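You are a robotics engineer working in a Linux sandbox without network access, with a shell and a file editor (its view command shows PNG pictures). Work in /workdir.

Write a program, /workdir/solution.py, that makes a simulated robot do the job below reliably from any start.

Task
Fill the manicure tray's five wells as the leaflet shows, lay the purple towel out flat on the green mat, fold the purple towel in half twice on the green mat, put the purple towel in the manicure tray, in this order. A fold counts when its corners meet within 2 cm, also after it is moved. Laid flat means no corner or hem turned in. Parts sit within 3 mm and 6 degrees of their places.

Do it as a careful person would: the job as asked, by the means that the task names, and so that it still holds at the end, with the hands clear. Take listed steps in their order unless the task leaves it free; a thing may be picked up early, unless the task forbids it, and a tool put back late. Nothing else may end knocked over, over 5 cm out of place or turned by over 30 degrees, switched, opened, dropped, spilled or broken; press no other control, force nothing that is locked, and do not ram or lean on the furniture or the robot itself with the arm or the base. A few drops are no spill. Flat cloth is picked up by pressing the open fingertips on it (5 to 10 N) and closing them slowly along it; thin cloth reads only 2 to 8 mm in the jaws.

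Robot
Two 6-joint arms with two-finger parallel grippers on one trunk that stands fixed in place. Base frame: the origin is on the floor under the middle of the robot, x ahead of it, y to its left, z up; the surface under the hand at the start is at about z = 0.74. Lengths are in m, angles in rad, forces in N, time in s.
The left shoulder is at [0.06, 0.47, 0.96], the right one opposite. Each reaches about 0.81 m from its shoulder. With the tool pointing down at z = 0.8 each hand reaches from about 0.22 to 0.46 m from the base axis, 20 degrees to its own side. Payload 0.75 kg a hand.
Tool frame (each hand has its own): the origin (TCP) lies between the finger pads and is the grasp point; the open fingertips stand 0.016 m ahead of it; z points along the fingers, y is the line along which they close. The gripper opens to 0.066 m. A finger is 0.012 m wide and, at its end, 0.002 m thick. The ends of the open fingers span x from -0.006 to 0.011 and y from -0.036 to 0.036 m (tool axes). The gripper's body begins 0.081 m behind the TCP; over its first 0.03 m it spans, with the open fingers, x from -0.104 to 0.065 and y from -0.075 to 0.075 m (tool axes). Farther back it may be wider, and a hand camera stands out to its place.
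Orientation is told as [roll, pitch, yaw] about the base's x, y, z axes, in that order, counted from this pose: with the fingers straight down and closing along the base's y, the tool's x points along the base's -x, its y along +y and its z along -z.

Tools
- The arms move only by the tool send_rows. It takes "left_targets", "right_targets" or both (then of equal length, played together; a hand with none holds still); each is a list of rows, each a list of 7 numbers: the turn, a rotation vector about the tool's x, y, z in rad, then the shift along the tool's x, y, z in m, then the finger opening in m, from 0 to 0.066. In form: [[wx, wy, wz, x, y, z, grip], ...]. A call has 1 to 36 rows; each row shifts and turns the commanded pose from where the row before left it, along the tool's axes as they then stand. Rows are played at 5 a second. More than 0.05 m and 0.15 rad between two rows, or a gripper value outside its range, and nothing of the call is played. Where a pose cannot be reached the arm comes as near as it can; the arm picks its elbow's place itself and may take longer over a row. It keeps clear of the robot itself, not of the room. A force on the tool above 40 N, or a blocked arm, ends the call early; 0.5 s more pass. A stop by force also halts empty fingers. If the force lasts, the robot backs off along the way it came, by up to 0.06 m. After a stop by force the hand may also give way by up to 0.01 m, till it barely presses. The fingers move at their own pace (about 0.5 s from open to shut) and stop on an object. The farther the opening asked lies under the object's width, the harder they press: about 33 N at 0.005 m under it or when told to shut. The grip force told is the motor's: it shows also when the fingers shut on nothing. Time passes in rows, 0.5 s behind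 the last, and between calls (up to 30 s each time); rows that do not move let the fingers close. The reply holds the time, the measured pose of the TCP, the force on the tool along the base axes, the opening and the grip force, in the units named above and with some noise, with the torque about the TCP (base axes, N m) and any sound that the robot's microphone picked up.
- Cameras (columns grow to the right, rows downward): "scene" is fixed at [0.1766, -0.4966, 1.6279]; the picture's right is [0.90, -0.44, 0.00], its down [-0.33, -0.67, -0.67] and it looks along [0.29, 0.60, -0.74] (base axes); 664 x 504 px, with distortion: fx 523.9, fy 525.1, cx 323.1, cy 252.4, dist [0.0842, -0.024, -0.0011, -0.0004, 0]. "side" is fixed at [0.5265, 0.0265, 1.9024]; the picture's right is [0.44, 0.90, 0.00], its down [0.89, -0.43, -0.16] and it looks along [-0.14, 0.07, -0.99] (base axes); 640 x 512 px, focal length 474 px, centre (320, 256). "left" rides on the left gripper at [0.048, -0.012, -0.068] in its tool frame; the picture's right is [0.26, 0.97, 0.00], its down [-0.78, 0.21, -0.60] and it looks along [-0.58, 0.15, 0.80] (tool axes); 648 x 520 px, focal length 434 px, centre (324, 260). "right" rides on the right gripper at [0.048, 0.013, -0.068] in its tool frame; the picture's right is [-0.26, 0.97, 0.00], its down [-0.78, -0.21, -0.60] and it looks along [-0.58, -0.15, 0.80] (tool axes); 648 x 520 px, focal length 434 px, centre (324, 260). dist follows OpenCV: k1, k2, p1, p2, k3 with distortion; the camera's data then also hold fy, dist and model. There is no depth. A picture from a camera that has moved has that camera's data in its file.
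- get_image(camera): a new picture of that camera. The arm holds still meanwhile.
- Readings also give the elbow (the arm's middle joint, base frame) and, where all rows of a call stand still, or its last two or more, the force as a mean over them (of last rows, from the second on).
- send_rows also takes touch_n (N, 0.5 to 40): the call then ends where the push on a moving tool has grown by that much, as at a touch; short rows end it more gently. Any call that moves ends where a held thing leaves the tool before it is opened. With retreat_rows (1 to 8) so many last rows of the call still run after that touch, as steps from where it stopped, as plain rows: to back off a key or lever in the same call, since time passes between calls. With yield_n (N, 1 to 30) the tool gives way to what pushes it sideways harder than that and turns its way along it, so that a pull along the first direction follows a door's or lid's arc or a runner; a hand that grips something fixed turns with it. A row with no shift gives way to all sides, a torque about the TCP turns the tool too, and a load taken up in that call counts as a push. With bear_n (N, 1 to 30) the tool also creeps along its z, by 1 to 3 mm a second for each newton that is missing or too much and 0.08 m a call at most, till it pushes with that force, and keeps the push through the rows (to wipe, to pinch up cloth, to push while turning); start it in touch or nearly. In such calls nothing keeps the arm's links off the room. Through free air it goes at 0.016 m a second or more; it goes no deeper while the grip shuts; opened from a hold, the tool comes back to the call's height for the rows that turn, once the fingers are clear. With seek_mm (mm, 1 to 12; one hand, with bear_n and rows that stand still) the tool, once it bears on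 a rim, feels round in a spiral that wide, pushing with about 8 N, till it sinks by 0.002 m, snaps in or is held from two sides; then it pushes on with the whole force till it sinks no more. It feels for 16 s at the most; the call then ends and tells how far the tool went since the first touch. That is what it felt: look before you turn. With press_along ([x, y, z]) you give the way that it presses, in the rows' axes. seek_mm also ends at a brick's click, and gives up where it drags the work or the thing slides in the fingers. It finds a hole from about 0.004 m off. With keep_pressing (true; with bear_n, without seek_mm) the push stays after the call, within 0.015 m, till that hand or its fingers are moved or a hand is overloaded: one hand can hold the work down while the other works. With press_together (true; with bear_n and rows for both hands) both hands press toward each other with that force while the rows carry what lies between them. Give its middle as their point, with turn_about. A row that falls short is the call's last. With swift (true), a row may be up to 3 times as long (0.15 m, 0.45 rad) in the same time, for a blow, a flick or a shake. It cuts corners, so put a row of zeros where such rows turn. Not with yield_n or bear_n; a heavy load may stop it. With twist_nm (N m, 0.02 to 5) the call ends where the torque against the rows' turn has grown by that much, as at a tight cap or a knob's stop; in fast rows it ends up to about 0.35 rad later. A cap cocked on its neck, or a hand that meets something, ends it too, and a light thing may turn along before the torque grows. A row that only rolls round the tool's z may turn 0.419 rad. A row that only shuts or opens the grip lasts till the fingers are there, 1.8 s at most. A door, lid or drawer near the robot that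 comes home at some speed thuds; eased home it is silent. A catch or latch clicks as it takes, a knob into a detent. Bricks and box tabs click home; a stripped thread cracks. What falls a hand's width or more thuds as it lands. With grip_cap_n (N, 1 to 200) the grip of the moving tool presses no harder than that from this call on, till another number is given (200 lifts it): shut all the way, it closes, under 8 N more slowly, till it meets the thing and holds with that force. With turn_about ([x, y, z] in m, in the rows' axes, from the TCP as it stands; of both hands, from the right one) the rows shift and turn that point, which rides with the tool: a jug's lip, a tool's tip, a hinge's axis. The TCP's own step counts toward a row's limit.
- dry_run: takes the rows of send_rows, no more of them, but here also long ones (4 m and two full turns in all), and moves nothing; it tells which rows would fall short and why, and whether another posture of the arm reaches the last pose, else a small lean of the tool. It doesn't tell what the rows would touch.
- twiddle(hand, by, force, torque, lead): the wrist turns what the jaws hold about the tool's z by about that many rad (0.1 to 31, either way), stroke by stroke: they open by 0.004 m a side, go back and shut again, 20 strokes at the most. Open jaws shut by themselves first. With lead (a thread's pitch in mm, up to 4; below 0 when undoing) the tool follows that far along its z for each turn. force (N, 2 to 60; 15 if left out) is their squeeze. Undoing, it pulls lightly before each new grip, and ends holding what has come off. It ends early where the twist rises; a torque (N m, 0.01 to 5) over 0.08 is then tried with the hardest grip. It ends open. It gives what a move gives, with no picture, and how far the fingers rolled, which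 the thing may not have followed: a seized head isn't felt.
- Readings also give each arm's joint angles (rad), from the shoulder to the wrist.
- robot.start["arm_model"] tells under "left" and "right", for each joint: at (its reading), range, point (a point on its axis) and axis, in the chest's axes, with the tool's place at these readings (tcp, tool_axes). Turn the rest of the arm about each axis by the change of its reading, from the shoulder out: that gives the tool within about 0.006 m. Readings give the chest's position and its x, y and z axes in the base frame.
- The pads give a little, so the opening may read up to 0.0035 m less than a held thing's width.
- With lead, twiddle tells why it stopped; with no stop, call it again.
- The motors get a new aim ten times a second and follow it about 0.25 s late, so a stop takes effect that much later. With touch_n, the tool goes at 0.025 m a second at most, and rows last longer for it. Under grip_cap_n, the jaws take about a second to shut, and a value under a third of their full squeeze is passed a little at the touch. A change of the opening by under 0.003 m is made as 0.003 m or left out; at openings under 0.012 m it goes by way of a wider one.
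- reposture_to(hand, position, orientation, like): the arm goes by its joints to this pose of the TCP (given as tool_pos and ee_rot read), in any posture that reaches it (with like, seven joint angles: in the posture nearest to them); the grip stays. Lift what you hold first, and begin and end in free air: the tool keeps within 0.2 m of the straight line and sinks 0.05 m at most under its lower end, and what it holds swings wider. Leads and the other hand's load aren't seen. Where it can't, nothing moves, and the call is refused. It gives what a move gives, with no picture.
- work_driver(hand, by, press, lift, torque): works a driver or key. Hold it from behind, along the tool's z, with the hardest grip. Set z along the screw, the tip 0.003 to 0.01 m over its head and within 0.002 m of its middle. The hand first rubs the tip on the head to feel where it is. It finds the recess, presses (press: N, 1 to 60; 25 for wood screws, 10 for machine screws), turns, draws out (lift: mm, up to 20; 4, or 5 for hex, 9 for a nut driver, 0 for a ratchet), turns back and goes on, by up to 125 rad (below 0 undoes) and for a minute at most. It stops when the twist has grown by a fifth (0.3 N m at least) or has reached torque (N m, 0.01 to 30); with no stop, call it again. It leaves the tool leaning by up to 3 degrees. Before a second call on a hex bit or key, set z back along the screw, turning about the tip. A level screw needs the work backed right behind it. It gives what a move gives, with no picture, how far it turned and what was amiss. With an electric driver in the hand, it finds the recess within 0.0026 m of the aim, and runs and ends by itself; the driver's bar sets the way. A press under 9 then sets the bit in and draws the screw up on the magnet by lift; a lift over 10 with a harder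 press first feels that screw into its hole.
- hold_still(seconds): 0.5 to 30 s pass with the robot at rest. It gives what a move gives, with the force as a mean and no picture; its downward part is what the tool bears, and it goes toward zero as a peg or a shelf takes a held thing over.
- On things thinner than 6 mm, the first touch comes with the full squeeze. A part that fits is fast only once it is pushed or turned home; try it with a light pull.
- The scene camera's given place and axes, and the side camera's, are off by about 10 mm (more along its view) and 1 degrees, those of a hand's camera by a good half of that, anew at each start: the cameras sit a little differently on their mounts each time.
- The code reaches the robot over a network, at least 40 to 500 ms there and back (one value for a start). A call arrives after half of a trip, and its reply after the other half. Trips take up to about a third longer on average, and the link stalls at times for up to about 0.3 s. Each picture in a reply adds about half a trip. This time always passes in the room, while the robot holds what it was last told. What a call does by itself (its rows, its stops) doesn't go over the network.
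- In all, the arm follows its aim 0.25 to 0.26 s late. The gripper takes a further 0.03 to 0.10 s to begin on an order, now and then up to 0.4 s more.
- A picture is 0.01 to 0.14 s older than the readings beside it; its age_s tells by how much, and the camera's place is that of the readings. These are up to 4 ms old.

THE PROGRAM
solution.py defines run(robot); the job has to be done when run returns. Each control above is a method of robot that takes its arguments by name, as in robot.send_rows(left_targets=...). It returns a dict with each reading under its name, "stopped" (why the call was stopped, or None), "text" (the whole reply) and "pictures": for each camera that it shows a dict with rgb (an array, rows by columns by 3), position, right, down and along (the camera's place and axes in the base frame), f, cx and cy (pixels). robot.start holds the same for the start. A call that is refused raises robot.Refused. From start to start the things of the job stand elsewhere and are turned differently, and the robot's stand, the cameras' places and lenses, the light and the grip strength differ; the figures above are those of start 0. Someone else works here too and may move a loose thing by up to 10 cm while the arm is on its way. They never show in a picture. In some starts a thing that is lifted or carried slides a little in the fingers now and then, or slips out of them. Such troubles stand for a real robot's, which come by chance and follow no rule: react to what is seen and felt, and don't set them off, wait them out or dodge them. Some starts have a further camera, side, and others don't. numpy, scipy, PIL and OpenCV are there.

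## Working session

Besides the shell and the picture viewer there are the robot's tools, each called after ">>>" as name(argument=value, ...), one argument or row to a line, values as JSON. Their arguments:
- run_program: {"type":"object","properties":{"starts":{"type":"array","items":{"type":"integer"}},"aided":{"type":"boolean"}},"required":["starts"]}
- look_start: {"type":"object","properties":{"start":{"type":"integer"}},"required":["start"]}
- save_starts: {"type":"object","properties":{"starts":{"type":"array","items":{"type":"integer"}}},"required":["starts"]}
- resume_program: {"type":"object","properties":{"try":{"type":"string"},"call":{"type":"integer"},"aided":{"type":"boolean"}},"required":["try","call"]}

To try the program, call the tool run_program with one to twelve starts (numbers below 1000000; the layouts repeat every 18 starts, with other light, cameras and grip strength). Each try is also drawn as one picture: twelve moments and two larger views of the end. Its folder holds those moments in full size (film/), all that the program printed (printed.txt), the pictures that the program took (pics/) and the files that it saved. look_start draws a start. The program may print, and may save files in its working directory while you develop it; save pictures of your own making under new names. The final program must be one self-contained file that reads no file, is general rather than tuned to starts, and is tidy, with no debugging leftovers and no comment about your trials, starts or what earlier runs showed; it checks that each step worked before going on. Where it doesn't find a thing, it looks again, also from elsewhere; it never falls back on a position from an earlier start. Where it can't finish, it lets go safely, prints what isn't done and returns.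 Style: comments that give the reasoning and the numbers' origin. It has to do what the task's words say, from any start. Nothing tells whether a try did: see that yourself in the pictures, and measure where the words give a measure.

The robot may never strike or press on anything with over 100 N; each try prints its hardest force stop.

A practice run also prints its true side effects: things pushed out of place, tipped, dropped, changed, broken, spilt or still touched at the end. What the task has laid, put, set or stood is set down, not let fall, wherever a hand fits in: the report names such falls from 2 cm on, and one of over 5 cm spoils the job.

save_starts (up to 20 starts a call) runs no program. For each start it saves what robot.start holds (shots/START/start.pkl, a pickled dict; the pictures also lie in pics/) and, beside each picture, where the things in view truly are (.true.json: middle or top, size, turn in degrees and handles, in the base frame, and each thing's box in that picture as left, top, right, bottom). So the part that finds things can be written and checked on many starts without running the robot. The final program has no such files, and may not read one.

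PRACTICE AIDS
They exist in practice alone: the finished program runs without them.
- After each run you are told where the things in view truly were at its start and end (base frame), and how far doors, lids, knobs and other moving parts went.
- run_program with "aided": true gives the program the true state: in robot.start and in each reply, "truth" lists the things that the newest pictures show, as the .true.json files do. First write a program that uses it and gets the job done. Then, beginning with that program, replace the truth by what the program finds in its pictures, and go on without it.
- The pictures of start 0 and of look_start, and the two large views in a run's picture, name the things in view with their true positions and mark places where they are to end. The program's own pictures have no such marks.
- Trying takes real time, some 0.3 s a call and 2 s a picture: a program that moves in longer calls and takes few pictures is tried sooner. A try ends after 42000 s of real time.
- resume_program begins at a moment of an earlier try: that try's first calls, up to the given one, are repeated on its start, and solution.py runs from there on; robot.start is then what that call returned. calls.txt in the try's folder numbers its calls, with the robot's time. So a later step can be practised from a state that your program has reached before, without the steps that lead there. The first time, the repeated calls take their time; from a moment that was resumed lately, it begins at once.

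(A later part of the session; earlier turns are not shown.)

```bash
cd /workdir && wc -l src/*.py && cat src/d_rig.py
```

```text
   180 src/a_kin.py
   215 src/b_view.py
   261 src/c_calib.py
   199 src/d_rig.py
   275 src/e_parts.py
   277 src/f_bench.py
   433 src/g_filling.py
   399 src/h_cloth.py
   389 src/i_towel.py
    25 src/j_job.py
  2653 total


# ======================================================================================
# Moving the arms
# ======================================================================================

OTHER = {"left": "right", "right": "left"}


class Setback(Exception):
    """A step went wrong in a way that a fresh look and a new attempt may mend."""


class Failure(Exception):
    """The job cannot be finished."""


def box_points(low, high, spacing):
    """Points that cover the surface of a box."""
    axes = [np.linspace(a, b, max(2, int(round((b - a) / spacing)) + 1)) for a, b in zip(low, high)]
    points = np.stack(np.meshgrid(*axes), axis=-1).reshape(-1, 3)
    return points[np.any((points == low) | (points == high), axis=1)]


def finger_points():
    points = []
    for z in (0.016, 0.010, 0.003, -0.005, -0.014, -0.024, -0.034, -0.045, -0.057, -0.07):
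        x0, x1, y0, y1 = (np.interp(-z, -FINGER[:, 0], FINGER[:, i]) for i in range(1, 5))
        points += [[x, y, z] for x in np.linspace(x0, x1, 2 + int((x1 - x0) / 0.011)) for y in (y0, y1)]
    return np.array(points)


# The rigid parts of a hand in its tool frame, measured in the other hand's pictures:
# rail, motor and wrist, the bracket on one side, the camera on the other.
HAND_BOXES = (((-0.025, -0.075, -0.105), (0.025, 0.075, -0.081)), ((-0.035, -0.035, -0.235), (0.035, 0.035, -0.105)),
              ((-0.106, -0.028, -0.148), (-0.05, 0.028, -0.103)), ((0.04, -0.025, -0.092), (0.066, 0.025, -0.068)))
HAND_POINTS = np.vstack([box_points(low, high, 0.024) for low, high in HAND_BOXES])
FINGER_POINTS = finger_points()
ELBOW_POINTS = 0.06 * np.vstack([np.eye(3)[:2], -np.eye(3)[:2]])


def jaw_points(width):
    one = FINGER_POINTS + [0, width / 2, 0]
    return np.vstack([one, one * [1, -1, 1]])


def arm_points(side, tool):
    """Points on the hand, without its fingers, on the forearm's underside and flanks, and round the elbow."""
    q = joints_for(side, tool)
    elbow = SHOULDER[side] + turn_z(MIRROR[side] * q[0]) @ turn([0, q[1], 0]) @ UPPER_ARM
    spine = np.linspace(tool.outer([0, 0, -HAND]), elbow, 10)[:7]
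    flank = 0.04 * at_height(left_of(outward(side, elbow)), 0.0)
    return np.vstack([tool.outer(HAND_POINTS), spine - 0.035 * UP, spine + flank, spine - flank, elbow + ELBOW_POINTS])


def box_distance(points, low, high):
    beyond = np.maximum(np.asarray(low) - points, points - np.asarray(high))
    return norm(np.maximum(beyond, 0)) + np.minimum(beyond.max(axis=-1), 0)


class Rig:
    """The robot, driven by true tool poses in the table's frame."""

    def __init__(self, robot):
        self.robot, self.reply = robot, robot.start
        self.cal = Calibration(robot.start)
        self.fixed_cameras = [name for name in robot.start["pictures"] if name not in SHOULDER]
        self.command = {side: read_pose(self.reply, side) for side in SHOULDER}   # rows count from this
        self.aim = dict(self.command)                          # where each tool is meant to be
        self.trim = {side: np.zeros(6) for side in SHOULDER}   # extra command that overcomes friction
        self.grip = {side: OPEN for side in SHOULDER}
        self.adrift = set()                                    # arms whose command is only guessed
        self.gains = {}

    # ---- sensing ----

    def tool(self, side):
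        return self.cal.true_tool(side, read_pose(self.reply, side), read_joints(self.reply, side))

    def width(self, side):
        return self.reply[side + "_width"]

    def look(self, camera, picture=None):
        picture = picture or self.robot.get_image(camera=camera)["pictures"][camera]
        view = View(camera, picture, self.gains.get(camera))
        self.gains[camera] = view.gains
        if camera in SHOULDER:
            view.joints = read_joints(self.reply, camera)
            self.hide_fingers(view, self.width(camera))
        view.pose, view.tray = self.cal.camera_pose(view), self.cal.frame("tray")
        for side in SHOULDER.keys() - {camera}:
            self._hide_arm(view, side)
        return view

    def hide_fingers(self, view, width):
        for sign in (-1, 1):
            for i in range(4):
                corners = view.project(finger_corners(FINGER[i:i + 2], width, sign), self.cal.mount[view.camera])
                view.hidden |= grown(hull_mask(view.shape, corners), 3 if i == 0 else 8)

    def _hide_arm(self, view, side):
        tool = self.tool(side)
        joints = joint_frames(side, read_joints(self.reply, side))[0]
        cube = box_points([-0.045] * 3, [0.045] * 3, 1)
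        solids = [tool.outer(box_points(low, high, 1)) for low, high in HAND_BOXES]
        solids += [tool.outer(finger_corners(FINGER, self.width(side), sign)) for sign in (-1, 1)]
        solids += [np.vstack([cube + joints[i], cube + joints[i + 1]]) for i in (1, 2)]
        mask = np.zeros(view.shape, bool)
        for solid in solids:
            if view.pose.inner(solid)[:, 2].min() > 0.03:
                mask |= hull_mask(view.shape, view.project(solid))
        view.hidden |= grown(mask, 3)

    # ---- moving ----

    def follow(self, paths, step=0.03, grips=None, rest=0, **options):
        """Take one or both tools through their lists of poses, in step with each other.

        `step` is the most metres per row, `grips` the openings to reach evenly on the way,
        and `rest` the number of still rows at the end.
        """
        for side in paths:
            if read_joints(self.reply, side)[2] < 0.2:   # the elbow is bent the wrong way
                self.adrift.add(side)
                self.refresh_command(side)
        lines = {side: [self.command[side]] + [
            within_reach(side, self.cal.reading_for(side, pose).nudged(self.trim[side])) for pose in path]
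            for side, path in paths.items()}
        # Rows that each leg needs; a row may turn by 0.15 rad at the most.
        legs = np.max([[max(norm(b.p - a.p) / step, norm(a.twist_to(b)[:3]) / min(0.14, 8 * step), 1e-6)
                        for a, b in zip(line, line[1:])] for line in lines.values()], axis=0)
        stops = np.r_[0, np.cumsum(legs)]
        count = int(np.ceil(stops[-1]))
        progress = np.interp(np.linspace(0, stops[-1], count + 1), stops, np.arange(len(stops)))
        rows = {}
        for side, line in lines.items():
            poses = [line[int(s)].blend(line[min(int(s) + 1, len(line) - 1)], s % 1) for s in progress]
            poses[1:-1] = [drawn_in(side, pose) for pose in poses[1:-1]]
            openings = np.interp(progress[1:], [0, len(line) - 1], [self.grip[side], {**self.grip, **(grips or {})}[side]])
            moves = [a.inv() @ b for a, b in zip(poses, poses[1:])]
            rows[side] = [[*turn_of(move.R), *move.p, opening] for move, opening in zip(moves, openings)]
            rows[side] += [[0.0] * 6 + [openings[-1]]] * rest
            self.command[side], self.aim[side] = line[-1], paths[side][-1]
        self._play(rows, options)

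    def set_jaws(self, openings, **options):
        """Run each named hand's jaws through its list of openings; the arms hold still."""
        self._play({side: [[0.0] * 6 + [opening] for opening in series] for side, series in openings.items()}, options)

    def _play(self, rows, options):
        for first in range(0, len(next(iter(rows.values()))), 36):   # a call takes 36 rows at the most
            targets = {side + "_targets": np.array(part[first:first + 36], float).tolist() for side, part in rows.items()}
            self.reply = self.robot.send_rows(**targets, **options)
            self.grip.update({side: targets[side + "_targets"][-1][6] for side in rows})
            short = [key for key in self.reply if "out of reach" in key]
            if self.reply["stopped"] or short:
                for side in rows:
                    self.command[side], self.aim[side] = read_pose(self.reply, side), self.tool(side)
                    self.trim[side][:] = 0
                    self.adrift.add(side)
                if self.reply["stopped"]:
                    raise Setback(f"the move was stopped: {self.reply['stopped']}")

    def move(self, side, pose, step=0.03, **options):
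        self.follow({side: [pose]}, step, **options)

    def refresh_command(self, side):
        """After a stop, make the commanded pose known again by naming it outright."""
        if side in self.adrift:
            self.adrift.discard(side)
            pose = within_reach(side, self.command[side])
            try:
                self.reply = self.robot.reposture_to(
                    hand=side, position=pose.p.tolist(), like=np.insert(joints_for(side, pose), 2, 0.0).tolist(),
                    orientation=Rotation.from_matrix(pose.R @ DOWN_POSE).as_euler("xyz").tolist())
                self.command[side] = pose
            except self.robot.Refused:
                pass   # the guess is good to a centimetre, which the trim makes up for

    def miss(self, side):
        """The twist from where the tool is to where it is meant to be."""
        return self.tool(side).twist_to(self.aim[side])

    def retrim(self, side, gain=0.85):
        """Lean the command against the soft joints' lag, for the moves that follow."""
        limit = np.r_[[0.06] * 3, [0.025] * 3]
        self.trim[side] = np.clip(self.trim[side] + gain * self.miss(side), -limit, limit)

    def creep(self, goals, shares, step=0.02):
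        """Go straight to the goals in stages, and trim after each.

        Friction holds a joint back by the same amount as long as it keeps its direction,
        so what one stage measures is right for the next.
        """
        starts = dict(self.aim)
        for share in shares:
            self.follow({side: [starts[side].blend(goal, share)] for side, goal in goals.items()}, step)
            for side in goals:
                self.retrim(side)
```

```bash
cd /workdir && cat src/f_bench.py && cat src/j_job.py
```

```text
# ======================================================================================
# The workplace: what stands where, and how a hand gets about in it
# ======================================================================================

TRAVEL_Z = TABLE_Z + 0.22   # a carried bottle clears a standing one at this height of the TCP

# The bench's fixed surroundings in the mat's frame, measured in the scene camera's pictures.
WALL_Y = 0.575              # the wall on the left
TABLE_FRONT = -0.225        # the table's front edge
BOARDS = ((0.19, -0.26, 0.26), (0.135, -1.1, -0.48))   # leaflet stands: front foot x, y from, y to
BOARD_SLOPE, BOARD_HEIGHT = 0.6, 0.27                  # they lean back by 0.6 rad
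OTHER_KIT = ((-0.15, -1.1, 0.0), (0.15, -0.565, 0.05))  # someone else's work, to the right
PLINTH = ((-0.3, -0.7, 0.0), (0.18, 0.7, 0.845))       # the robot's own, in the base frame


class Bench:
    """What is known of the things on the table, and the moves that keep clear of them."""

    def __init__(self, rig):
        self.rig, self.cal = rig, rig.cal
        self.places = {}     # part -> pose of its foot, for the parts that stand or lie about
        self.loads = {}      # side -> (part, its pose in the tool's frame)
        self.heap = None     # search tree of points in the towel, as long as that is only in the way

    @property
    def mat(self):
        return self.cal.frame("mat")

    @property
    def tray(self):
        return self.cal.frame("tray")

    def ground(self, xy):
        """The points of the table, the mat or the tray that lie at these places."""
        points = at_height(xy, TABLE_Z)
        for landmark, size in LANDMARKS.items():
            local = self.cal.frame(landmark).inner(points)[..., :2]
            points[..., 2] = np.where(np.all(np.abs(local) < size[:2] / 2, axis=-1), TABLE_Z + size[2], points[..., 2])
        sunken = box_distance(self.tray.inner(points)[..., :2], *COMPARTMENT) < 0
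        points[..., 2] = np.where(sunken, TABLE_Z + TRAY_FLOOR, points[..., 2])
        return points

    # ---- clearance ----

    def gap(self, points, ignore=(), ground=True):
        """The least distance from these points to anything known."""
        local = self.mat.inner(points)
        gaps = [WALL_Y - local[:, 1], box_distance(local, *OTHER_KIT), box_distance(points, *PLINTH)]
        for foot, y_from, y_to in BOARDS:
            front = (foot - local[:, 0]) * np.cos(BOARD_SLOPE) + local[:, 2] * np.sin(BOARD_SLOPE)
            gaps.append(np.max([front, y_from - local[:, 1], local[:, 1] - y_to, local[:, 2] - BOARD_HEIGHT], axis=0))
        if ground:
            gaps.append(points[:, 2] - MAT_Z)
        if "tray" not in ignore:
            size = LANDMARKS["tray"]
            gaps.append(box_distance(self.tray.inner(points), size * [-0.5, -0.5, 0], size * [0.5, 0.5, 1]))
        gaps += [part.distance(pose.inner(points)) for part, pose in self.places.items() if part not in ignore]
        if self.heap is not None:   # soft, and known only by a hull that is too large
            gaps.append(0.004 + self.heap.query(points, distance_upper_bound=0.04)[0])
        return float(np.min(gaps))

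    def room(self, side, tool, width=OPEN, ignore=(), touching=False):
        """The gap round the arm at a pose; with `touching`, the fingertips may be on the ground."""
        body, jaws = arm_points(side, tool), jaw_points(width)
        if side in self.loads and self.loads[side][0] not in ignore:
            part, held = self.loads[side]
            jaws = np.vstack([jaw_points(part.grip_width), held.outer(part.skin)])
        return min(self.gap(body, ignore), self.gap(tool.outer(jaws), ignore, ground=not touching))

    def apart(self, side, tool, other=None):
        """The gap between this arm at a pose and the other one, where it is or at `other`."""
        other = other or self.rig.aim[OTHER[side]]
        clouds = [np.vstack([arm_points(arm, pose), pose.outer(jaw_points(OPEN))])[::2]
                  for arm, pose in ((side, tool), (OTHER[side], other))]
        return float(cdist(*clouds).min())

    def allows(self, side, tool, spare=0.012):
        return reachable(side, tool, -0.015) and reachable(side, self.cal.reading_for(side, tool), spare)

    # ---- travel ----

    def hub(self, side, yaw=None):
        """A pose in free air in front of the shoulder, where the hand can turn any way."""
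        place = SHOULDER[side] + [0.27, MIRROR[side] * 0.10, 0.05]
        return Pose(place, tool_axes(heading(outward(side, place)) if yaw is None else yaw))

    def _swing(self, side, start, end):
        """Poses from start to end with the joints moving evenly, so that none runs into its stop."""
        first, last = joints_for(side, start), joints_for(side, end)
        path = []
        for share in np.linspace(0, 1, 3 + int(np.abs(last - first).max() / 0.2))[1:-1]:
            pose = joint_frames(side, first + share * (last - first))[2]
            path.append(pose.shifted(UP * max(0.0, min(start.p[2], end.p[2]) - pose.p[2])))
        return path + [end]

    def route(self, side, goal, height=TRAVEL_Z):
        """Up to the travel height, across, and down; by way of the hub where that gives more room."""
        start = self.rig.aim[side]
        up, over = (pose.shifted(UP * max(0.0, height - pose.p[2])) for pose in (start, goal))
        best = None
        for pull in (0.0, 0.3, 0.6, 1.0):
            stops = [up]
            for end in (up, over) if pull else ():
                q, home = joints_for(side, end), joints_for(side, self.hub(side))
                stops.append(joint_frames(side, q + pull * (home - q) * [1, 1, 1, 1, 1, 0])[2])
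            path = [pose for a, b in zip(stops, stops[1:] + [over]) for pose in self._swing(side, a, b)]
            room = min(self.room(side, pose) for pose in path[:-1])
            if best is None or room > best[0] + 0.003:
                best = (room, path)
            if room > min(0.03, self.room(side, up), self.room(side, over)) - 0.002:
                break
        return [up] + best[1] + [goal]

    def low_height(self, side, goal):
        """The lowest travel height at which hand and load keep 2 cm from everything, or nearest to that."""
        def room(height):
            route = self.route(side, goal, height)[1:-1]
            between = [a.blend(b, share) for a, b in zip(route, route[1:]) for share in (0.25, 0.5, 0.75)]
            return min(0.02, *(self.room(side, pose) for pose in route + between))

        best = (-np.inf, None)
        for height in max(self.rig.aim[side].p[2], goal.p[2]) + np.array([0.0, 0.025, 0.05, 0.08, 0.12]):
            best = max(best, (round(room(height), 3), -height))
            if best[0] >= 0.02:
                break
        return -best[1]

    def travel(self, goals, height=TRAVEL_Z, step=0.035, **options):
        routes = {}
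        for side, goal in goals.items():
            if side in self.rig.adrift:
                self.rig.move(side, self.route(side, goal, height)[0])
                self.rig.refresh_command(side)
            self.rig.trim[side][:] = 0
            routes[side] = self.route(side, goal, height)
        count = max(len(route) for route in routes.values())
        routes = {side: route + route[-1:] * (count - len(route)) for side, route in routes.items()}
        if len(routes) == 2 and min(self.apart("left", *pair) for pair in zip(routes["left"], routes["right"])) < 0.05:
            first = max(SHOULDER, key=lambda side: MIRROR[side] * self.rig.aim[side].p[1])   # it is in the other's way
            self.rig.follow({first: routes.pop(first)}, step, **options)
        self.rig.follow(routes, step, **options)

    # ---- looking ----

    def viewpoint(self, side, target, yaw, distance, lean=0.0, other=None):
        """A tool pose that has the target in the gap between the open fingers, or None.

        The hand leans outward by as much more than `lean` as it takes to get there. It keeps
        away from the other hand, if that one's pose is given as `other`.
        """
        window = unit([-0.4, -0.1 * MIRROR[side], 0.9])
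        bearing = heading(outward(side, target))
        for extra in np.arange(0, 1.0, 0.07):
            for twist in (0.0, 0.3, -0.3):
                R = tool_axes(yaw + twist, lean + extra, bearing)
                tool = Pose(target - R @ (window * distance + self.cal.told_mount[side].p), R)
                if (tool.p[0] > 0.2 and self.allows(side, tool) and self.room(side, tool) > 0.035
                        and (other is None or self.apart(side, tool, other) > 0.07)):
                    return tool
        return None

    def fixed_views(self, pictures=None):
        """Pictures of the fixed cameras, leaving out one that is dazzled."""
        views = [self.rig.look(camera, pictures and pictures[camera]) for camera in self.rig.fixed_cameras]
        return [view for view in views if np.median(view.value) < 0.93 and view.paint("green").any()]

    def clutter(self, view):
        """Where the parts are in a view, with a margin."""
        poses = {**self.places, **{part: self.rig.tool(side) @ held for side, (part, held) in self.loads.items()}}
        mask = np.zeros(view.shape, bool)
        for part, pose in poses.items():
            points = pose.outer(part.skin + 0.005 * unit((part.skin - UP * part.height / 2) / [1, 1, 3]))
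            if view.pose.inner(points)[:, 2].min() > 0.01:
                mask |= hull_mask(view.shape, view.project(points))
        return grown(mask, 5)

    def mark(self, view, slack=0.02, landmarks=tuple(LANDMARKS)):
        clutter = self.clutter(view)
        for landmark in landmarks:
            mark_landmark(view, landmark, self.cal.frame(landmark), slack, clutter)

    def find_landmarks_roughly(self):
        pictures = self.rig.robot.start["pictures"]
        views = [self.rig.look(side, pictures[side]) for side in SHOULDER] + self.fixed_views(pictures)
        for yaw in (0.0, 0.8, -0.8, None):
            found = {landmark: search_landmark(views, landmark) for landmark in LANDMARKS}
            if all(place is not None for place in found.values()):
                for landmark, place in found.items():
                    self.cal.put(landmark, place)
                return
            if yaw is not None:
                self.rig.follow({side: [self.hub(side, yaw * MIRROR[side])] for side in SHOULDER}, rest=1)
                views += [self.rig.look(side) for side in SHOULDER] + self.fixed_views()
        raise Setback("the mat or the tray is nowhere to be seen")

    def survey(self):
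        """Calibrate by showing both hand cameras the landmarks from many sides. Returns the views."""
        self.find_landmarks_roughly()
        half = LANDMARKS["mat"] / 2
        middle, tray = self.mat.p, self.tray.p
        near_left, far_left, near_right, far_right = (self.mat.outer(half * [x, y, 0]) for y in (1, -1) for x in (-1, 1))
        # (target, yaw, distance, lean): the yaws and leans vary so that each wrist joint's error shows.
        tour = {"left": [(tray, 1.1, 0.36, 0), (tray, 0.1, 0.40, 0), (tray, 0.0, 0.36, 0.5), (far_left, -0.6, 0.36, 0.3),
                         (middle, -1.2, 0.50, 0.2), (tray, -1.3, 0.34, 0.2), (near_left, -2.3, 0.32, 0),
                         (near_left, -0.6, 0.33, 0), (near_left, 1.2, 0.36, 0)],
                "right": [(middle, 1.2, 0.48, 0.2), (far_right, 0.6, 0.36, 0.3), (near_right, 2.3, 0.30, 0),
                          (far_right, 2.0, 0.36, 0.3), (near_right, 0.9, 0.42, 0.4), (near_right, 0.3, 0.32, 0),
                          (far_right, -0.7, 0.36, 0.3), (near_right, -1.0, 0.34, 0), (near_right, 1.5, 0.38, 0)]}
        views = []
        for stop in range(len(tour["left"])):
            goals = {side: self.viewpoint(side, *tour[side][stop]) or self.hub(side) for side in SHOULDER}
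            self.travel(goals, rest=1)
            views += [self.rig.look(side) for side in SHOULDER]
            if stop in (2, 5):
                views += self.fixed_views()
        for side in SHOULDER:
            own = [view for view in views if view.camera == side]
            self.cal.mount[side] = fit_camera_mount(own, self.cal.told_mount[side])
            for view in own:
                view.hidden[:] = False
                self.rig.hide_fingers(view, OPEN)
        for view in views:
            self.mark(view, 0.08, ["mat"])
        self.cal.adjust(views, [80, 60, 40, 25, 15, 8, 5, 3], learn=False)
        self.find_tray(views)
        for view in views:
            self.mark(view, 0.05)
        self.cal.adjust(views, [80, 60, 40, 25, 15, 8, 5, 3, 2, 1.5, 1.5])
        return views

    def find_tray(self, views):
        place = search_landmark(views, "tray")
        if place is None:
            raise Setback("the tray is nowhere to be seen")
        self.cal.put("tray", turn_wells_forward(views, place))

    def tray_in_place(self, views):
        votes = [tray_votes(view, self.tray, self.clutter(view)) for view in views]
        return sum(np.sum(~vote) for vote in votes) < 30 + 0.08 * sum(map(len, votes))

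    def register(self, views):
        """Refine the poses of fresh views by the landmarks' edges. Tells whether the tray is where it was."""
        in_place = self.tray_in_place(views)
        for view in views:
            self.mark(view, landmarks=LANDMARKS if in_place else ["mat"])
        self.cal.loosen("tray", [0.001, 0.001, 0.004])   # it is light, and a part going in may nudge it
        self.cal.adjust(views, [12, 6, 3, 2, 1.5])
        return in_place

    def sweep(self):
        """Registered pictures of the whole workplace from several sides; follows the tray if it has moved."""
        views = []
        for spot_left, spot_right, yaw in (((0.1, 0.42), (-0.05, -0.05), 0.5), ((-0.12, 0.45), (-0.1, -0.35), -0.4),
                                           ((-0.08, 0.15), (0.0, -0.35), 1.2), ((0.05, 0.42), (-0.1, -0.3), 0.1)):
            self.travel({side: self.viewpoint(side, self.mat.outer([*spot, 0]), yaw * MIRROR[side], 0.4) or self.hub(side)
                         for side, spot in (("left", spot_left), ("right", spot_right)) if side not in self.loads}, rest=1)
            views += [self.rig.look(side) for side in SHOULDER if side not in self.loads]
        views += self.fixed_views()
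        if not self.register(views):
            self.find_tray(views)
            for view in views:
                self.mark(view, 0.05)
                view.tray = self.tray
            self.cal.adjust(views, [40, 25, 15, 8, 5, 3, 2, 1.5])
        return views

    def find_heap(self, views):
        """Note where the towel is: in the places that look purple from all sides."""
        spots = Grid(*WORK_AREA, 0.01).xy.reshape(-1, 2)
        masks = [ndimage.binary_fill_holes(view.paint("purple")) for view in views]
        inside = []
        for z in TABLE_Z + np.arange(0.005, 0.1, 0.01):
            spots = spots[painted_share(views, masks, at_height(spots, z), 3) > 0.85]
            inside += list(at_height(spots, z))
        self.heap = cKDTree(inside) if inside else None


# ======================================================================================
# The job
# ======================================================================================

def run(robot):
    troubles = (Setback, Failure, robot.Refused)
    bench = Bench(Rig(robot))
    worker = filling = Filling(bench)
    undone = "filling the wells, and laying out, folding and putting away the towel"
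    try:
        filling.run()
        undone = "laying out, folding and putting away the towel"
        worker = Towel(bench)
        worker.run()
        worker, undone = filling, "keeping the parts in their wells"
        filling.check()   # the towel passed close by them
        print("Done: the wells are filled, and the towel lies folded in the tray.")
    except troubles as trouble:
        print(f"Not done: {undone} ({trouble}).")
        with contextlib.suppress(*troubles):
            worker.put_down()
    with contextlib.suppress(*troubles):
        bench.travel({side: bench.hub(side) for side in SHOULDER})
```

```bash
cd /workdir && cat src/h_cloth.py
```

```text
# ======================================================================================
# Seeing and holding cloth
# ======================================================================================

TOWEL = np.array([0.293, 0.396])             # width and length, measured on the flat towel
LAYER = 0.006                                # the height that each loose layer of it takes up
NIP = np.array([FINGER_MIDDLE, 0.0, TIP])    # where cloth leaves the jaws, in the tool's frame
BITE = 0.03                                  # how far inside a hem the inner fingertip comes down
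HELD = 0.012                                 # most of that slides out again; this much stays in the jaws
NO_CLOTH = 0.0012                            # one layer reads 2.4 mm or more, empty jaws under 0.5 mm
RIDGE = 0.036                                # the breadth of cloth that is gathered into a ridge

# A way to take hold: what speaks against it, the line along which the jaws close, their opening,
# and the tool's poses with open and with shut jaws.
Pinch = collections.namedtuple("Pinch", "cost across opening wide shut")
NO_PINCH = Pinch(np.inf, *[None] * 4)


def crossing(point, way, other_point, other_way):
    return point + way * ((other_point - point) @ left_of(other_way)) / (way @ left_of(other_way))


def give(side, tool):
    """How much too deep a command must be to press with about 10 N. The farther an arm reaches, the softer it is."""
    return np.interp(norm((tool.p - SHOULDER[side])[:2]), [0.3, 0.7], [0.002, 0.013])


def colour_steps(view, start, end, z, offsets):
    """How sharply the colour changes across each of some parallel lines (NaN where a line is not seen).

    The lines lie 1 mm apart, at `offsets` to the left of start-end. The weave averages out along them.
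    """
    lines = np.linspace(start, end, 16)[:, None] + offsets[:, None] * left_of(unit(end - start))
    pixels = view.project(at_height(lines, z))
    profile = np.log(sample(view.rgb, pixels) + 0.02).mean(axis=0)
    steps = np.abs(ndimage.correlate1d(profile, [-0.5, -0.5, 0, 0.5, 0.5], axis=0, mode="nearest")).max(axis=1)
    return np.where(view.shows(pixels).all(axis=0), steps, np.nan)


def wedge_scores(view, patch):
    """For each cell of a level patch, how plainly two hems start there that run about along its rows and columns."""
    pixels = view.project(patch)
    image = np.log(sample(view.rgb, pixels) + 0.02).astype(np.float32)
    size, starts = image.shape[:2], []
    for angle in np.r_[-30:31:6, 60:121:6]:
        turned = cv2.getRotationMatrix2D((size[0] / 2, size[1] / 2), float(angle), 1)
        rows = cv2.blur(cv2.warpAffine(image, turned, size, borderMode=cv2.BORDER_REPLICATE), (7, 1))
        steps = np.abs(ndimage.gaussian_filter1d(rows, 1.0, axis=0, order=1)).max(axis=2)
        # Only the crests of narrow steps count, since the shading on a curved layer is broad. The weave gives 0.003.
        edges = np.maximum(ndimage.white_tophat(steps, size=(9, 1)) - 0.003, 0)
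        edges = ndimage.maximum_filter1d(edges * (steps > 0.99 * ndimage.maximum_filter1d(steps, 3, axis=0)), 3, axis=0)
        edges /= edges + 0.008   # so a faint hem on cloth counts nearly as much as a plain one on the mat
        ahead, behind = (np.min([np.roll(edges, -cell, axis=1) for cell in cells], axis=0)
                         for cells in ((2, 7, 12, 17), (-6, -10)))
        starts.append(cv2.warpAffine(ahead - behind, turned, size, flags=cv2.WARP_INVERSE_MAP | cv2.INTER_LINEAR))
    cloth = ndimage.gaussian_filter(sample(view.paint("purple").view(np.uint8), pixels), 1.0) > 0.5
    cloth, shown = ndimage.binary_fill_holes(cloth), view.shows(pixels)
    wedges = np.reshape(starts, (2, -1, *size)).max(axis=1).min(axis=0).clip(0) * (grown(cloth, 4) & shrunk(shown, 4))
    # A corner that barely peeps out has no hems to speak of, but it leaves less than half of a small disc purple.
    share = cv2.filter2D(cloth.astype(np.float32), -1, disc(6) / disc(6).sum())
    tips = 7 * (0.48 - share) * (cloth & shrunk(shown, 8) & (share > 0.15))
    return np.maximum(wedges, ndimage.maximum_filter(tips, 3))


def find_corners(views, frame):
    """The corners of stacked layers, in a frame that stands near them with its x and y axes about along their hems."""
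    grid = Grid((-0.04, -0.04), (0.07, 0.07), 0.0005)
    heights = np.arange(MAT_Z + 0.001 - frame.p[2], 0.022, 0.0015)
    places = np.vstack([at_height(grid.xy[4:-30:2, 4:-30:2].reshape(-1, 2), z) for z in heights])
    eyes, scores = [frame.inner(view.pose.p) for view in views], []
    for view, eye in zip(views, eyes):
        wedges = ndimage.gaussian_filter(wedge_scores(view, frame.outer(at_height(grid.xy, 0.0))), 1.0)
        scores.append(sample(wedges, grid.cells(eye + (places - eye) * eye[2] / (eye[2] - places[:, 2:]))))
    scores, found = np.array(scores), []
    while True:
        joint = [0.4, 0.6] @ np.sort(scores, axis=0)[:2]   # a corner must show in all views, or plainly in all but one
        if joint.max() < 0.24:                             # wrinkles, and hems that only seem to cross, stay below this
            break
        found.append(places[joint.argmax()])
        offsets = places - found[-1]
        scores[:, norm(offsets * [1, 1, 0.8]) < 0.005] = 0
        for ray, score in zip(found[-1] - eyes, scores):
            aside = (offsets - ray * offsets[:, 2:] / ray[2])[:, :2]
            # What lies on the same ray is accounted for now, and what lies under this layer cannot be seen.
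            score[(norm(aside) < 0.003) | ((aside.min(axis=1) > -0.001) & (offsets[:, 2] < -LAYER))] = 0
    return np.reshape(found, (-1, 3))


class Footprint:
    """The ground that the towel covers: the places that look purple in every view that shows them."""

    def __init__(self, views, z=MAT_Z + LAYER / 2):
        self.views, self.z, self.grid = views, z, Grid(*WORK_AREA, 0.002)
        masks = [ndimage.binary_fill_holes(view.paint("purple")) for view in views]
        purple = painted_share(views, masks, at_height(self.grid.xy, z), 1) > 0.8
        patches = blobs(grown(shrunk(grown(purple, 3), 4), 1), 1000)   # closes slits and drops slivers
        if not patches:
            raise Setback("the towel is not to be seen there")
        self.mask = ndimage.binary_fill_holes(patches[0])
        self.area = self.mask.sum() * self.grid.cell ** 2
        self.middle = self.grid.xy[self.mask].mean(axis=0)
        self.outline = self.grid.points(outlines(self.mask, 1.0)[0][0])

    def rim(self):
        """Spots all round, a little outside the outline."""
        return self.grid.points(outlines(grown(self.mask, 5))[0][0][::12])

    def corners(self, reach=14):
        """The outline's pointed places as (point, direction into the cloth, angle), sharpest first."""
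        ring = self.outline
        before, after = (unit(np.roll(ring, shift, axis=0) - ring) for shift in (reach, -reach))
        inward = unit(before + after)
        convex = self.covers(ring + 0.008 * inward)
        angles = np.where(convex, np.arccos(np.clip((before * after).sum(axis=1), -1, 1)), np.pi)
        peaks = np.flatnonzero((angles == ndimage.minimum_filter1d(angles, reach + 1, mode="wrap")) & (angles < 2.7))
        return [(ring[i], inward[i], angles[i]) for i in sorted(peaks, key=angles.__getitem__)]

    def corner_near(self, corner, *ways):
        """Where two sides of the outline meet that run from about `corner` in about these directions."""
        for _ in range(3):
            sides = []
            for way in ways:
                along, aside = (self.outline - corner) @ way, (self.outline - corner) @ left_of(way)
                # The tip itself is left out, since it may be rounded or stand up.
                near = (along > 0.018) & (along < 0.07) & (np.abs(aside) < np.minimum(0.8 * along, 0.04))
                slope, start = np.polyfit(along[near], aside[near], 1) if near.sum() > 10 else (0.0, 0.0)
                sides += [corner + start * left_of(way), way + np.clip(slope, -0.4, 0.4) * left_of(way)]
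            corner = crossing(*sides)
        return corner

    def quad(self):
        """The corners of a four-sided outline, anticlockwise from the near right one."""
        box = cv2.boxPoints(cv2.minAreaRect(self.outline.astype(np.float32))).astype(float)
        box = box[np.argsort([heading(corner - box.mean(axis=0)) for corner in box])]
        return np.array([self.corner_near(box[i], unit(box[i - 1] - box[i]), unit(box[i - 3] - box[i])) for i in range(4)])

    def oblong(self, size, play):
        """The corners, once the outline is found to be a rectangle of this size with no more than `play` sticking out."""
        corners = self.quad()
        excess = np.sort(norm(corners - np.roll(corners, -1, axis=0))) - np.repeat(size, 2)
        # The bend of a fold may take up nearly 3 cm of a side.
        if excess.min() < -0.028 or max(excess.max(), np.abs(hull_gap(self.outline, corners)).max()) > play:
            raise Setback("it does not lie neatly folded")
        return corners

    def covers(self, points):
        return sample(self.mask.view(np.uint8), self.grid.cells(points)) > 0.5

    def hem_share(self, start, end):
        """Along how much (0 to 1) of the line between two points an edge is to be seen."""
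        stops, offsets = np.linspace(start, end, 15)[1:-1], np.arange(-0.02, 0.02, 0.001)
        steps = np.array([[colour_steps(view, a, b, self.z + LAYER, offsets).max() for view in self.views]
                          for a, b in zip(stops, stops[1:])])
        # Plain cloth gives steps of 0.03, a hem 0.3 and more; a shadow's edge is in few of the views.
        return np.mean(2 * (steps > 0.1).sum(axis=1) > np.isfinite(steps).sum(axis=1))


class Hands:
    """Pinching, carrying and letting go of cloth. Places are those of the nip between the fingertips."""

    def __init__(self, bench):
        self.bench, self.rig = bench, bench.rig
        self.holding = {}   # side -> the hand's yaw less the heading of the finger that came down on the cloth
        self.blanks = {side: self.rig.look(side) for side in SHOULDER}
        for view in self.blanks.values():   # these only tell what a camera would see past the open fingers
            view.hidden[:] = False
            self.rig.hide_fingers(view, OPEN)

    def nip(self, side):
        return self.rig.aim[side].outer(NIP)

    def lean(self, side):
        """The level vector towards which, and by whose length, the fingers are swung from straight down."""
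        fingers = self.rig.aim[side].R[:, 2]
        return unit(fingers[:2]) * np.arccos(np.clip(-fingers[2], -1, 1))

    def yaw(self, side):
        """Where the hand's camera would face if the fingers were swung straight down."""
        swing = tool_axes(0.0, norm(self.lean(side)), heading(self.lean(side))) @ DOWN_POSE
        return heading(-swing.T @ self.rig.aim[side].R[:, 0])

    def pose_at(self, side, point, yaw, lean=(0.0, 0.0)):
        """The hand with its nip at a point, leaning as nearly as wanted as the arm's reach lets it."""
        way = outward(side, point)[:2]
        most = min(1.5, 0.78 + 4 * max(0.0, point[2] - MAT_Z - 0.01))   # more, and the hand's body would touch down
        for share in (1.0, 0.8, 0.6, 0.4, 0.2, 0.0):
            for extra in np.arange(0, 1.6, 0.04):
                swing = np.multiply(lean, share * np.clip(1.3 - extra, 0, 1)) + extra * way
                R = tool_axes(yaw, min(norm(swing), most), heading(swing))
                tool = Pose(point - R @ NIP, R)
                if self.bench.allows(side, tool, 0.01):
                    # A lean that is merely wished for must not straighten the wrist or come near anything.
                    q = joints_for(side, tool)
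                    if not share or (q[4] * np.cos(q[3]) > 0.3 and self.bench.gap(arm_points(side, tool), ground=False) > 0.015):
                        return tool
                    break
        raise Setback("the towel would have to go beyond the arm's reach")

    # ---- taking hold ----

    @staticmethod
    def astride(toe, across, R, opening, roll):
        """The tool with its outer fingertip at `toe`, rolled so that the inner one is the higher."""
        R = turn(-roll * at_height(left_of(across), 0.0)) @ R
        return Pose(toe + R[:, 1] * np.sign(R[:2, 1] @ across) * opening / 2 - R @ NIP, R)

    def pinch_plan(self, side, edge, inward, layers=1, slack=0.5, ending=None):
        """The best way to pinch an edge of the cloth.

        The jaws close along `inward`, or up to `slack` radians off it. The inner fingertip pins the
        cloth and stays put; the outer one slides along the ground and turns the hem up. `ending` is
        the heading that the inner finger is to get later, for which the wrist must have room.
        """
        def fits(tool, width):
            return self.bench.allows(side, tool, 0.008) and self.bench.room(side, tool, width, ["tray"], touching=True) > 0.004

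        bite, margin = BITE + 0.01 * min(layers - 1, 2), 0.006 + 0.002 * layers
        opening = bite + margin
        roll = 0.004 * (layers - 1) / opening   # pressed layers are 4 mm thick
        best = NO_PINCH
        for off in sorted(np.linspace(-slack, slack, 1 + 2 * int(np.ceil(slack / 0.13))), key=abs):
            across = towards(heading(inward) + off)
            pin = edge + inward * bite
            level = self.bench.ground([pin, pin - across * opening])[:, 2].max()
            bearing = heading(outward(side, pin)) - (0 if ending is None else wrap(ending - heading(inward)) / 2)
            yaw = bearing + wrap(heading(across) + np.pi / 2 - bearing, np.pi)
            for lean in np.arange(0, 0.8, 0.06) * np.sign(towards(yaw) @ outward(side, pin)[:2]):
                cost = abs(off) + 0.6 * lean ** 2
                if cost >= best.cost:
                    break
                R = tool_axes(yaw, lean, yaw)
                wide = self.astride(at_height(pin - across * opening, level), across, R, opening, roll)
                shut = self.astride(at_height(pin, level + min(0.6 * roll * opening, 0.003)), across, R, 0.0, 1.5 * roll)
                if fits(wide, opening) and fits(shut, 0.0):
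                    best = Pinch(cost, across, opening, wide, shut)
        return best

    def ridge_plan(self, side, point, across):
        """A plan like that for gathering a ridge at a point, with both fingertips on the cloth."""
        bearing = heading(outward(side, point))
        yaw = bearing + wrap(heading(across) + np.pi / 2 - bearing, np.pi)
        for lean in np.arange(0.3, 0.8, 0.06):
            R = tool_axes(yaw, lean, yaw)
            tool = Pose(self.bench.ground(point) - R @ NIP, R)
            if self.bench.allows(side, tool, 0.008):
                return Pinch(0.6 * lean ** 2, across, RIDGE, tool, tool)
        return NO_PINCH

    def pinch(self, plans):
        """Carry out a pinch plan with each named hand, and lift the cloth a little."""
        rig = self.rig
        if any(plan is NO_PINCH for plan in plans.values()):
            raise Setback("that part of the towel is out of reach")
        _, across, openings, wide, shut = (dict(zip(plans, part)) for part in zip(*plans.values()))
        idle = {side: self.bench.hub(side) for side in SHOULDER.keys() - plans.keys() - self.holding.keys()}
        if idle:
            self.bench.travel(idle)
        self.bench.travel({side: tool.shifted(UP * 0.09) for side, tool in wide.items()}, TABLE_Z + 0.16, grips=openings)
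        rig.creep({side: tool.shifted(UP * 0.03) for side, tool in wide.items()}, [0.5, 1.0])
        heights = self.press_down(wide, 0.03)
        self.spy("down", plans)
        rig.follow({side: [shut[side].shifted(UP * heights[side])] for side in plans}, 0.002,
                   grips={side: 0.0 for side in plans}, rest=3, grip_cap_n=200)
        self.holding.update({side: wrap(self.yaw(side) - heading(across[side])) for side in plans})
        self.spy("shut", plans)
        for side in plans:
            rig.trim[side][:] = 0
        rig.follow({side: [shut[side].shifted(UP * 0.045)] for side in plans}, 0.012)
        self.spy("up", plans)
        self.check_hold()

    def press_down(self, tools, height):
        """Lower the hands step by step from a height above these poses until they press. Returns the last heights."""
        gives = {side: give(side, tool) for side, tool in tools.items()}
        heights, going = dict.fromkeys(tools, height), list(tools)
        while going:
            heights.update({side: max(heights[side] - 1.4 * gives[side], -gives[side]) for side in going})
            self.rig.follow({side: [tools[side].shifted(UP * heights[side])] for side in going}, 0.008)
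            # Cloth that is thicker than was thought ends it early.
            going = [side for side in going if heights[side] > -gives[side] and self.rig.miss(side)[5] > -1.8 * gives[side]]
        return heights

    def check_hold(self):
        if any(self.rig.width(side) < NO_CLOTH for side in self.holding):
            raise Setback("the towel is not in the fingers")

    def spy(self, tag, sides):
        pass

    # ---- carrying ----

    def carry(self, paths, faces=None, leans=None, step=0.025, rest=0):
        """Take the nips through their lists of points.

        On the way each hand swings evenly to its lean, and turns until the finger that came
        down on the cloth is on the side that `faces` gives as a heading.
        """
        poses = {}
        for side, path in paths.items():
            line = np.vstack([self.nip(side), path])
            shares = np.linspace(0, 1, 1 + len(path) * max(1, 8 // len(path)))[1:]
            points = np.array([np.interp(shares, np.linspace(0, 1, len(line)), axis) for axis in line.T]).T
            # Counted from the arm's own direction, the yaw never passes through the wrist's stop.
            first = last = wrap(self.yaw(side) - heading(outward(side, line[0])))
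            if faces:
                last += wrap(faces[side] + self.holding[side] - heading(outward(side, line[-1])) - first)
            last = np.clip(last, -2.7, 2.7)
            lean, new_lean = self.lean(side), leans[side] if leans else 0.0
            poses[side] = [self.pose_at(side, point, heading(outward(side, point)) + first + share * (last - first),
                                        lean + share * (new_lean - lean)) for point, share in zip(points, shares)]
        self.rig.follow(poses, step, rest=rest)
        self.check_hold()

    def slide(self, side, start, end, height):
        """Press the open fingertips on a pile of cloth, which is then this high, and draw it along the mat."""
        rig = self.rig
        tools = [self.pose_at(side, at_height(point, MAT_Z + height), heading(start - end))
                 for point in np.linspace(start, end, 9)]
        self.bench.travel({side: tools[0].shifted(UP * 0.09), OTHER[side]: self.bench.hub(OTHER[side])}, TABLE_Z + 0.16)
        rig.creep({side: tools[0].shifted(UP * 0.03)}, [0.5, 1.0])
        self.press_down({side: tools[0]}, 0.03)
        rig.follow({side: [tool.shifted(-UP * give(side, tool)) for tool in tools[1:]]}, 0.015)
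        rig.trim[side][:] = 0
        rig.move(side, tools[-1].shifted(UP * 0.09))

    def settle(self, points):
        """Bring the nips the last few centimetres to their points, as exactly as may be."""
        for side in points:
            self.rig.retrim(side)
        self.rig.creep({side: self.pose_at(side, point, self.yaw(side), self.lean(side)) for side, point in points.items()},
                       [0.6, 1.0], 0.01)
        self.spy("laid", points)

    def let_go(self, backs):
        """Open the named hands and draw each away along its level direction, then up."""
        rig = self.rig
        rig.set_jaws({side: [min(OPEN, max(0.0, rig.width(side)) + 0.018)] for side in backs})
        for side in backs:
            self.holding.pop(side, None)
            rig.trim[side][5] = max(rig.trim[side][5], 0.0) + 0.008   # friction now works the other way
        self.spy("open", backs)
        rig.follow({side: [rig.aim[side].shifted(at_height(0.025 * back, z)) for z in (0.025, 0.09)]
                    for side, back in backs.items()}, 0.015)
        rig.set_jaws({side: [OPEN] for side in backs})

    # ---- looking ----

    def glance(self, spots, views, distance):
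        """One more registered view by each free hand, from where it best shows the spots least seen so far."""
        bench, spots = self.bench, at_height(spots, MAT_Z)
        need = 0.2 ** sum((view.shows(view.project(spots)) for view in views), np.zeros(len(spots)))
        free = [side for side in SHOULDER if side not in self.holding]
        free.sort(key=lambda side: norm(spots.mean(axis=0) - SHOULDER[side]))
        goals, lookers = {}, []
        for side in free:
            other = goals.get(OTHER[side], None if OTHER[side] in free else self.rig.aim[OTHER[side]])
            posts = (tool for tool in self._posts(side, spots, need / need.sum(), distance, views)
                     if other is None or bench.apart(side, tool, other) > 0.07)
            goals[side] = next(posts, None)
            lookers += [side] * bool(goals[side])
            goals[side] = goals[side] or bench.hub(side)
        bench.travel(goals, rest=1)
        fresh = [self.rig.look(side) for side in lookers]
        if fresh:
            bench.register(fresh)
        return fresh

    def close_posts(self, side, point, inward):
        """Three poses, well apart, from which a hand sees a corner of the cloth from near by and from outside."""
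        bench, posts = self.bench, []
        for offset, lean in itertools.product(np.arange(-2.4, 2.5, 0.4), (-0.25, 0.0, 0.3)):
            tools = (bench.viewpoint(side, point, heading(inward) + offset, distance, lean) for distance in (0.17, 0.2, 0.24, 0.3))
            for tool in itertools.islice(filter(None, tools), 1):
                ray = (tool @ self.rig.cal.mount[side]).p - point
                if bench.gap(np.linspace(point, point + ray, 20), ["tray"], ground=False) > 0.01:
                    posts.append((tool, unit(ray), 5 * norm(ray) + abs(unit(ray)[:2] @ inward + 0.45) - unit(ray)[2]))
        if len(posts) < 3:
            raise Setback("its corners cannot be looked at")
        best = min(itertools.combinations(posts, 3), key=lambda three: np.mean([cost for _, _, cost in three])
                   - min(0.45, *(norm(a[1] - b[1]) for a, b in itertools.combinations(three, 2))))
        return [tool for tool, _, _ in best]

    def _posts(self, side, spots, weights, distance, views):
        """Poses to look from, best first: steep, near, clear of the fingers, and soon got to."""
        blank, middle, posts = self.blanks[side], (spots.mean(axis=0) + weights @ spots) / 2, []
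        for yaw in heading(outward(side, middle)) + np.arange(-2.5, 2.6, 0.5):
            for lean, more in ((-0.2, 0.0), (0.15, 0.08), (0.45, 0.0), (0.5, 0.15)):
                tool = self.bench.viewpoint(side, middle, yaw, distance + more, lean)
                if tool is None or tool.p[1] * MIRROR[side] > -0.02:   # each hand keeps to its own side
                    continue
                camera = tool @ self.rig.cal.mount[side]
                if all(norm(camera.p - view.pose.p) > 0.25 * distance for view in views):
                    pixels, rays = blank.project(spots, camera), camera.p - spots
                    clear = np.all([blank.shows(pixels + [margin, 10], 20) for margin in (-15, 15)], axis=0)
                    worth = weights @ (clear * unit(rays)[:, 2] * np.sqrt(distance / norm(rays)))
                    posts.append((worth - 0.04 * norm(self.rig.aim[side].twist_to(tool)[:3]), tool))
        return [tool for _, tool in sorted(posts, key=lambda post: -post[0])]
```

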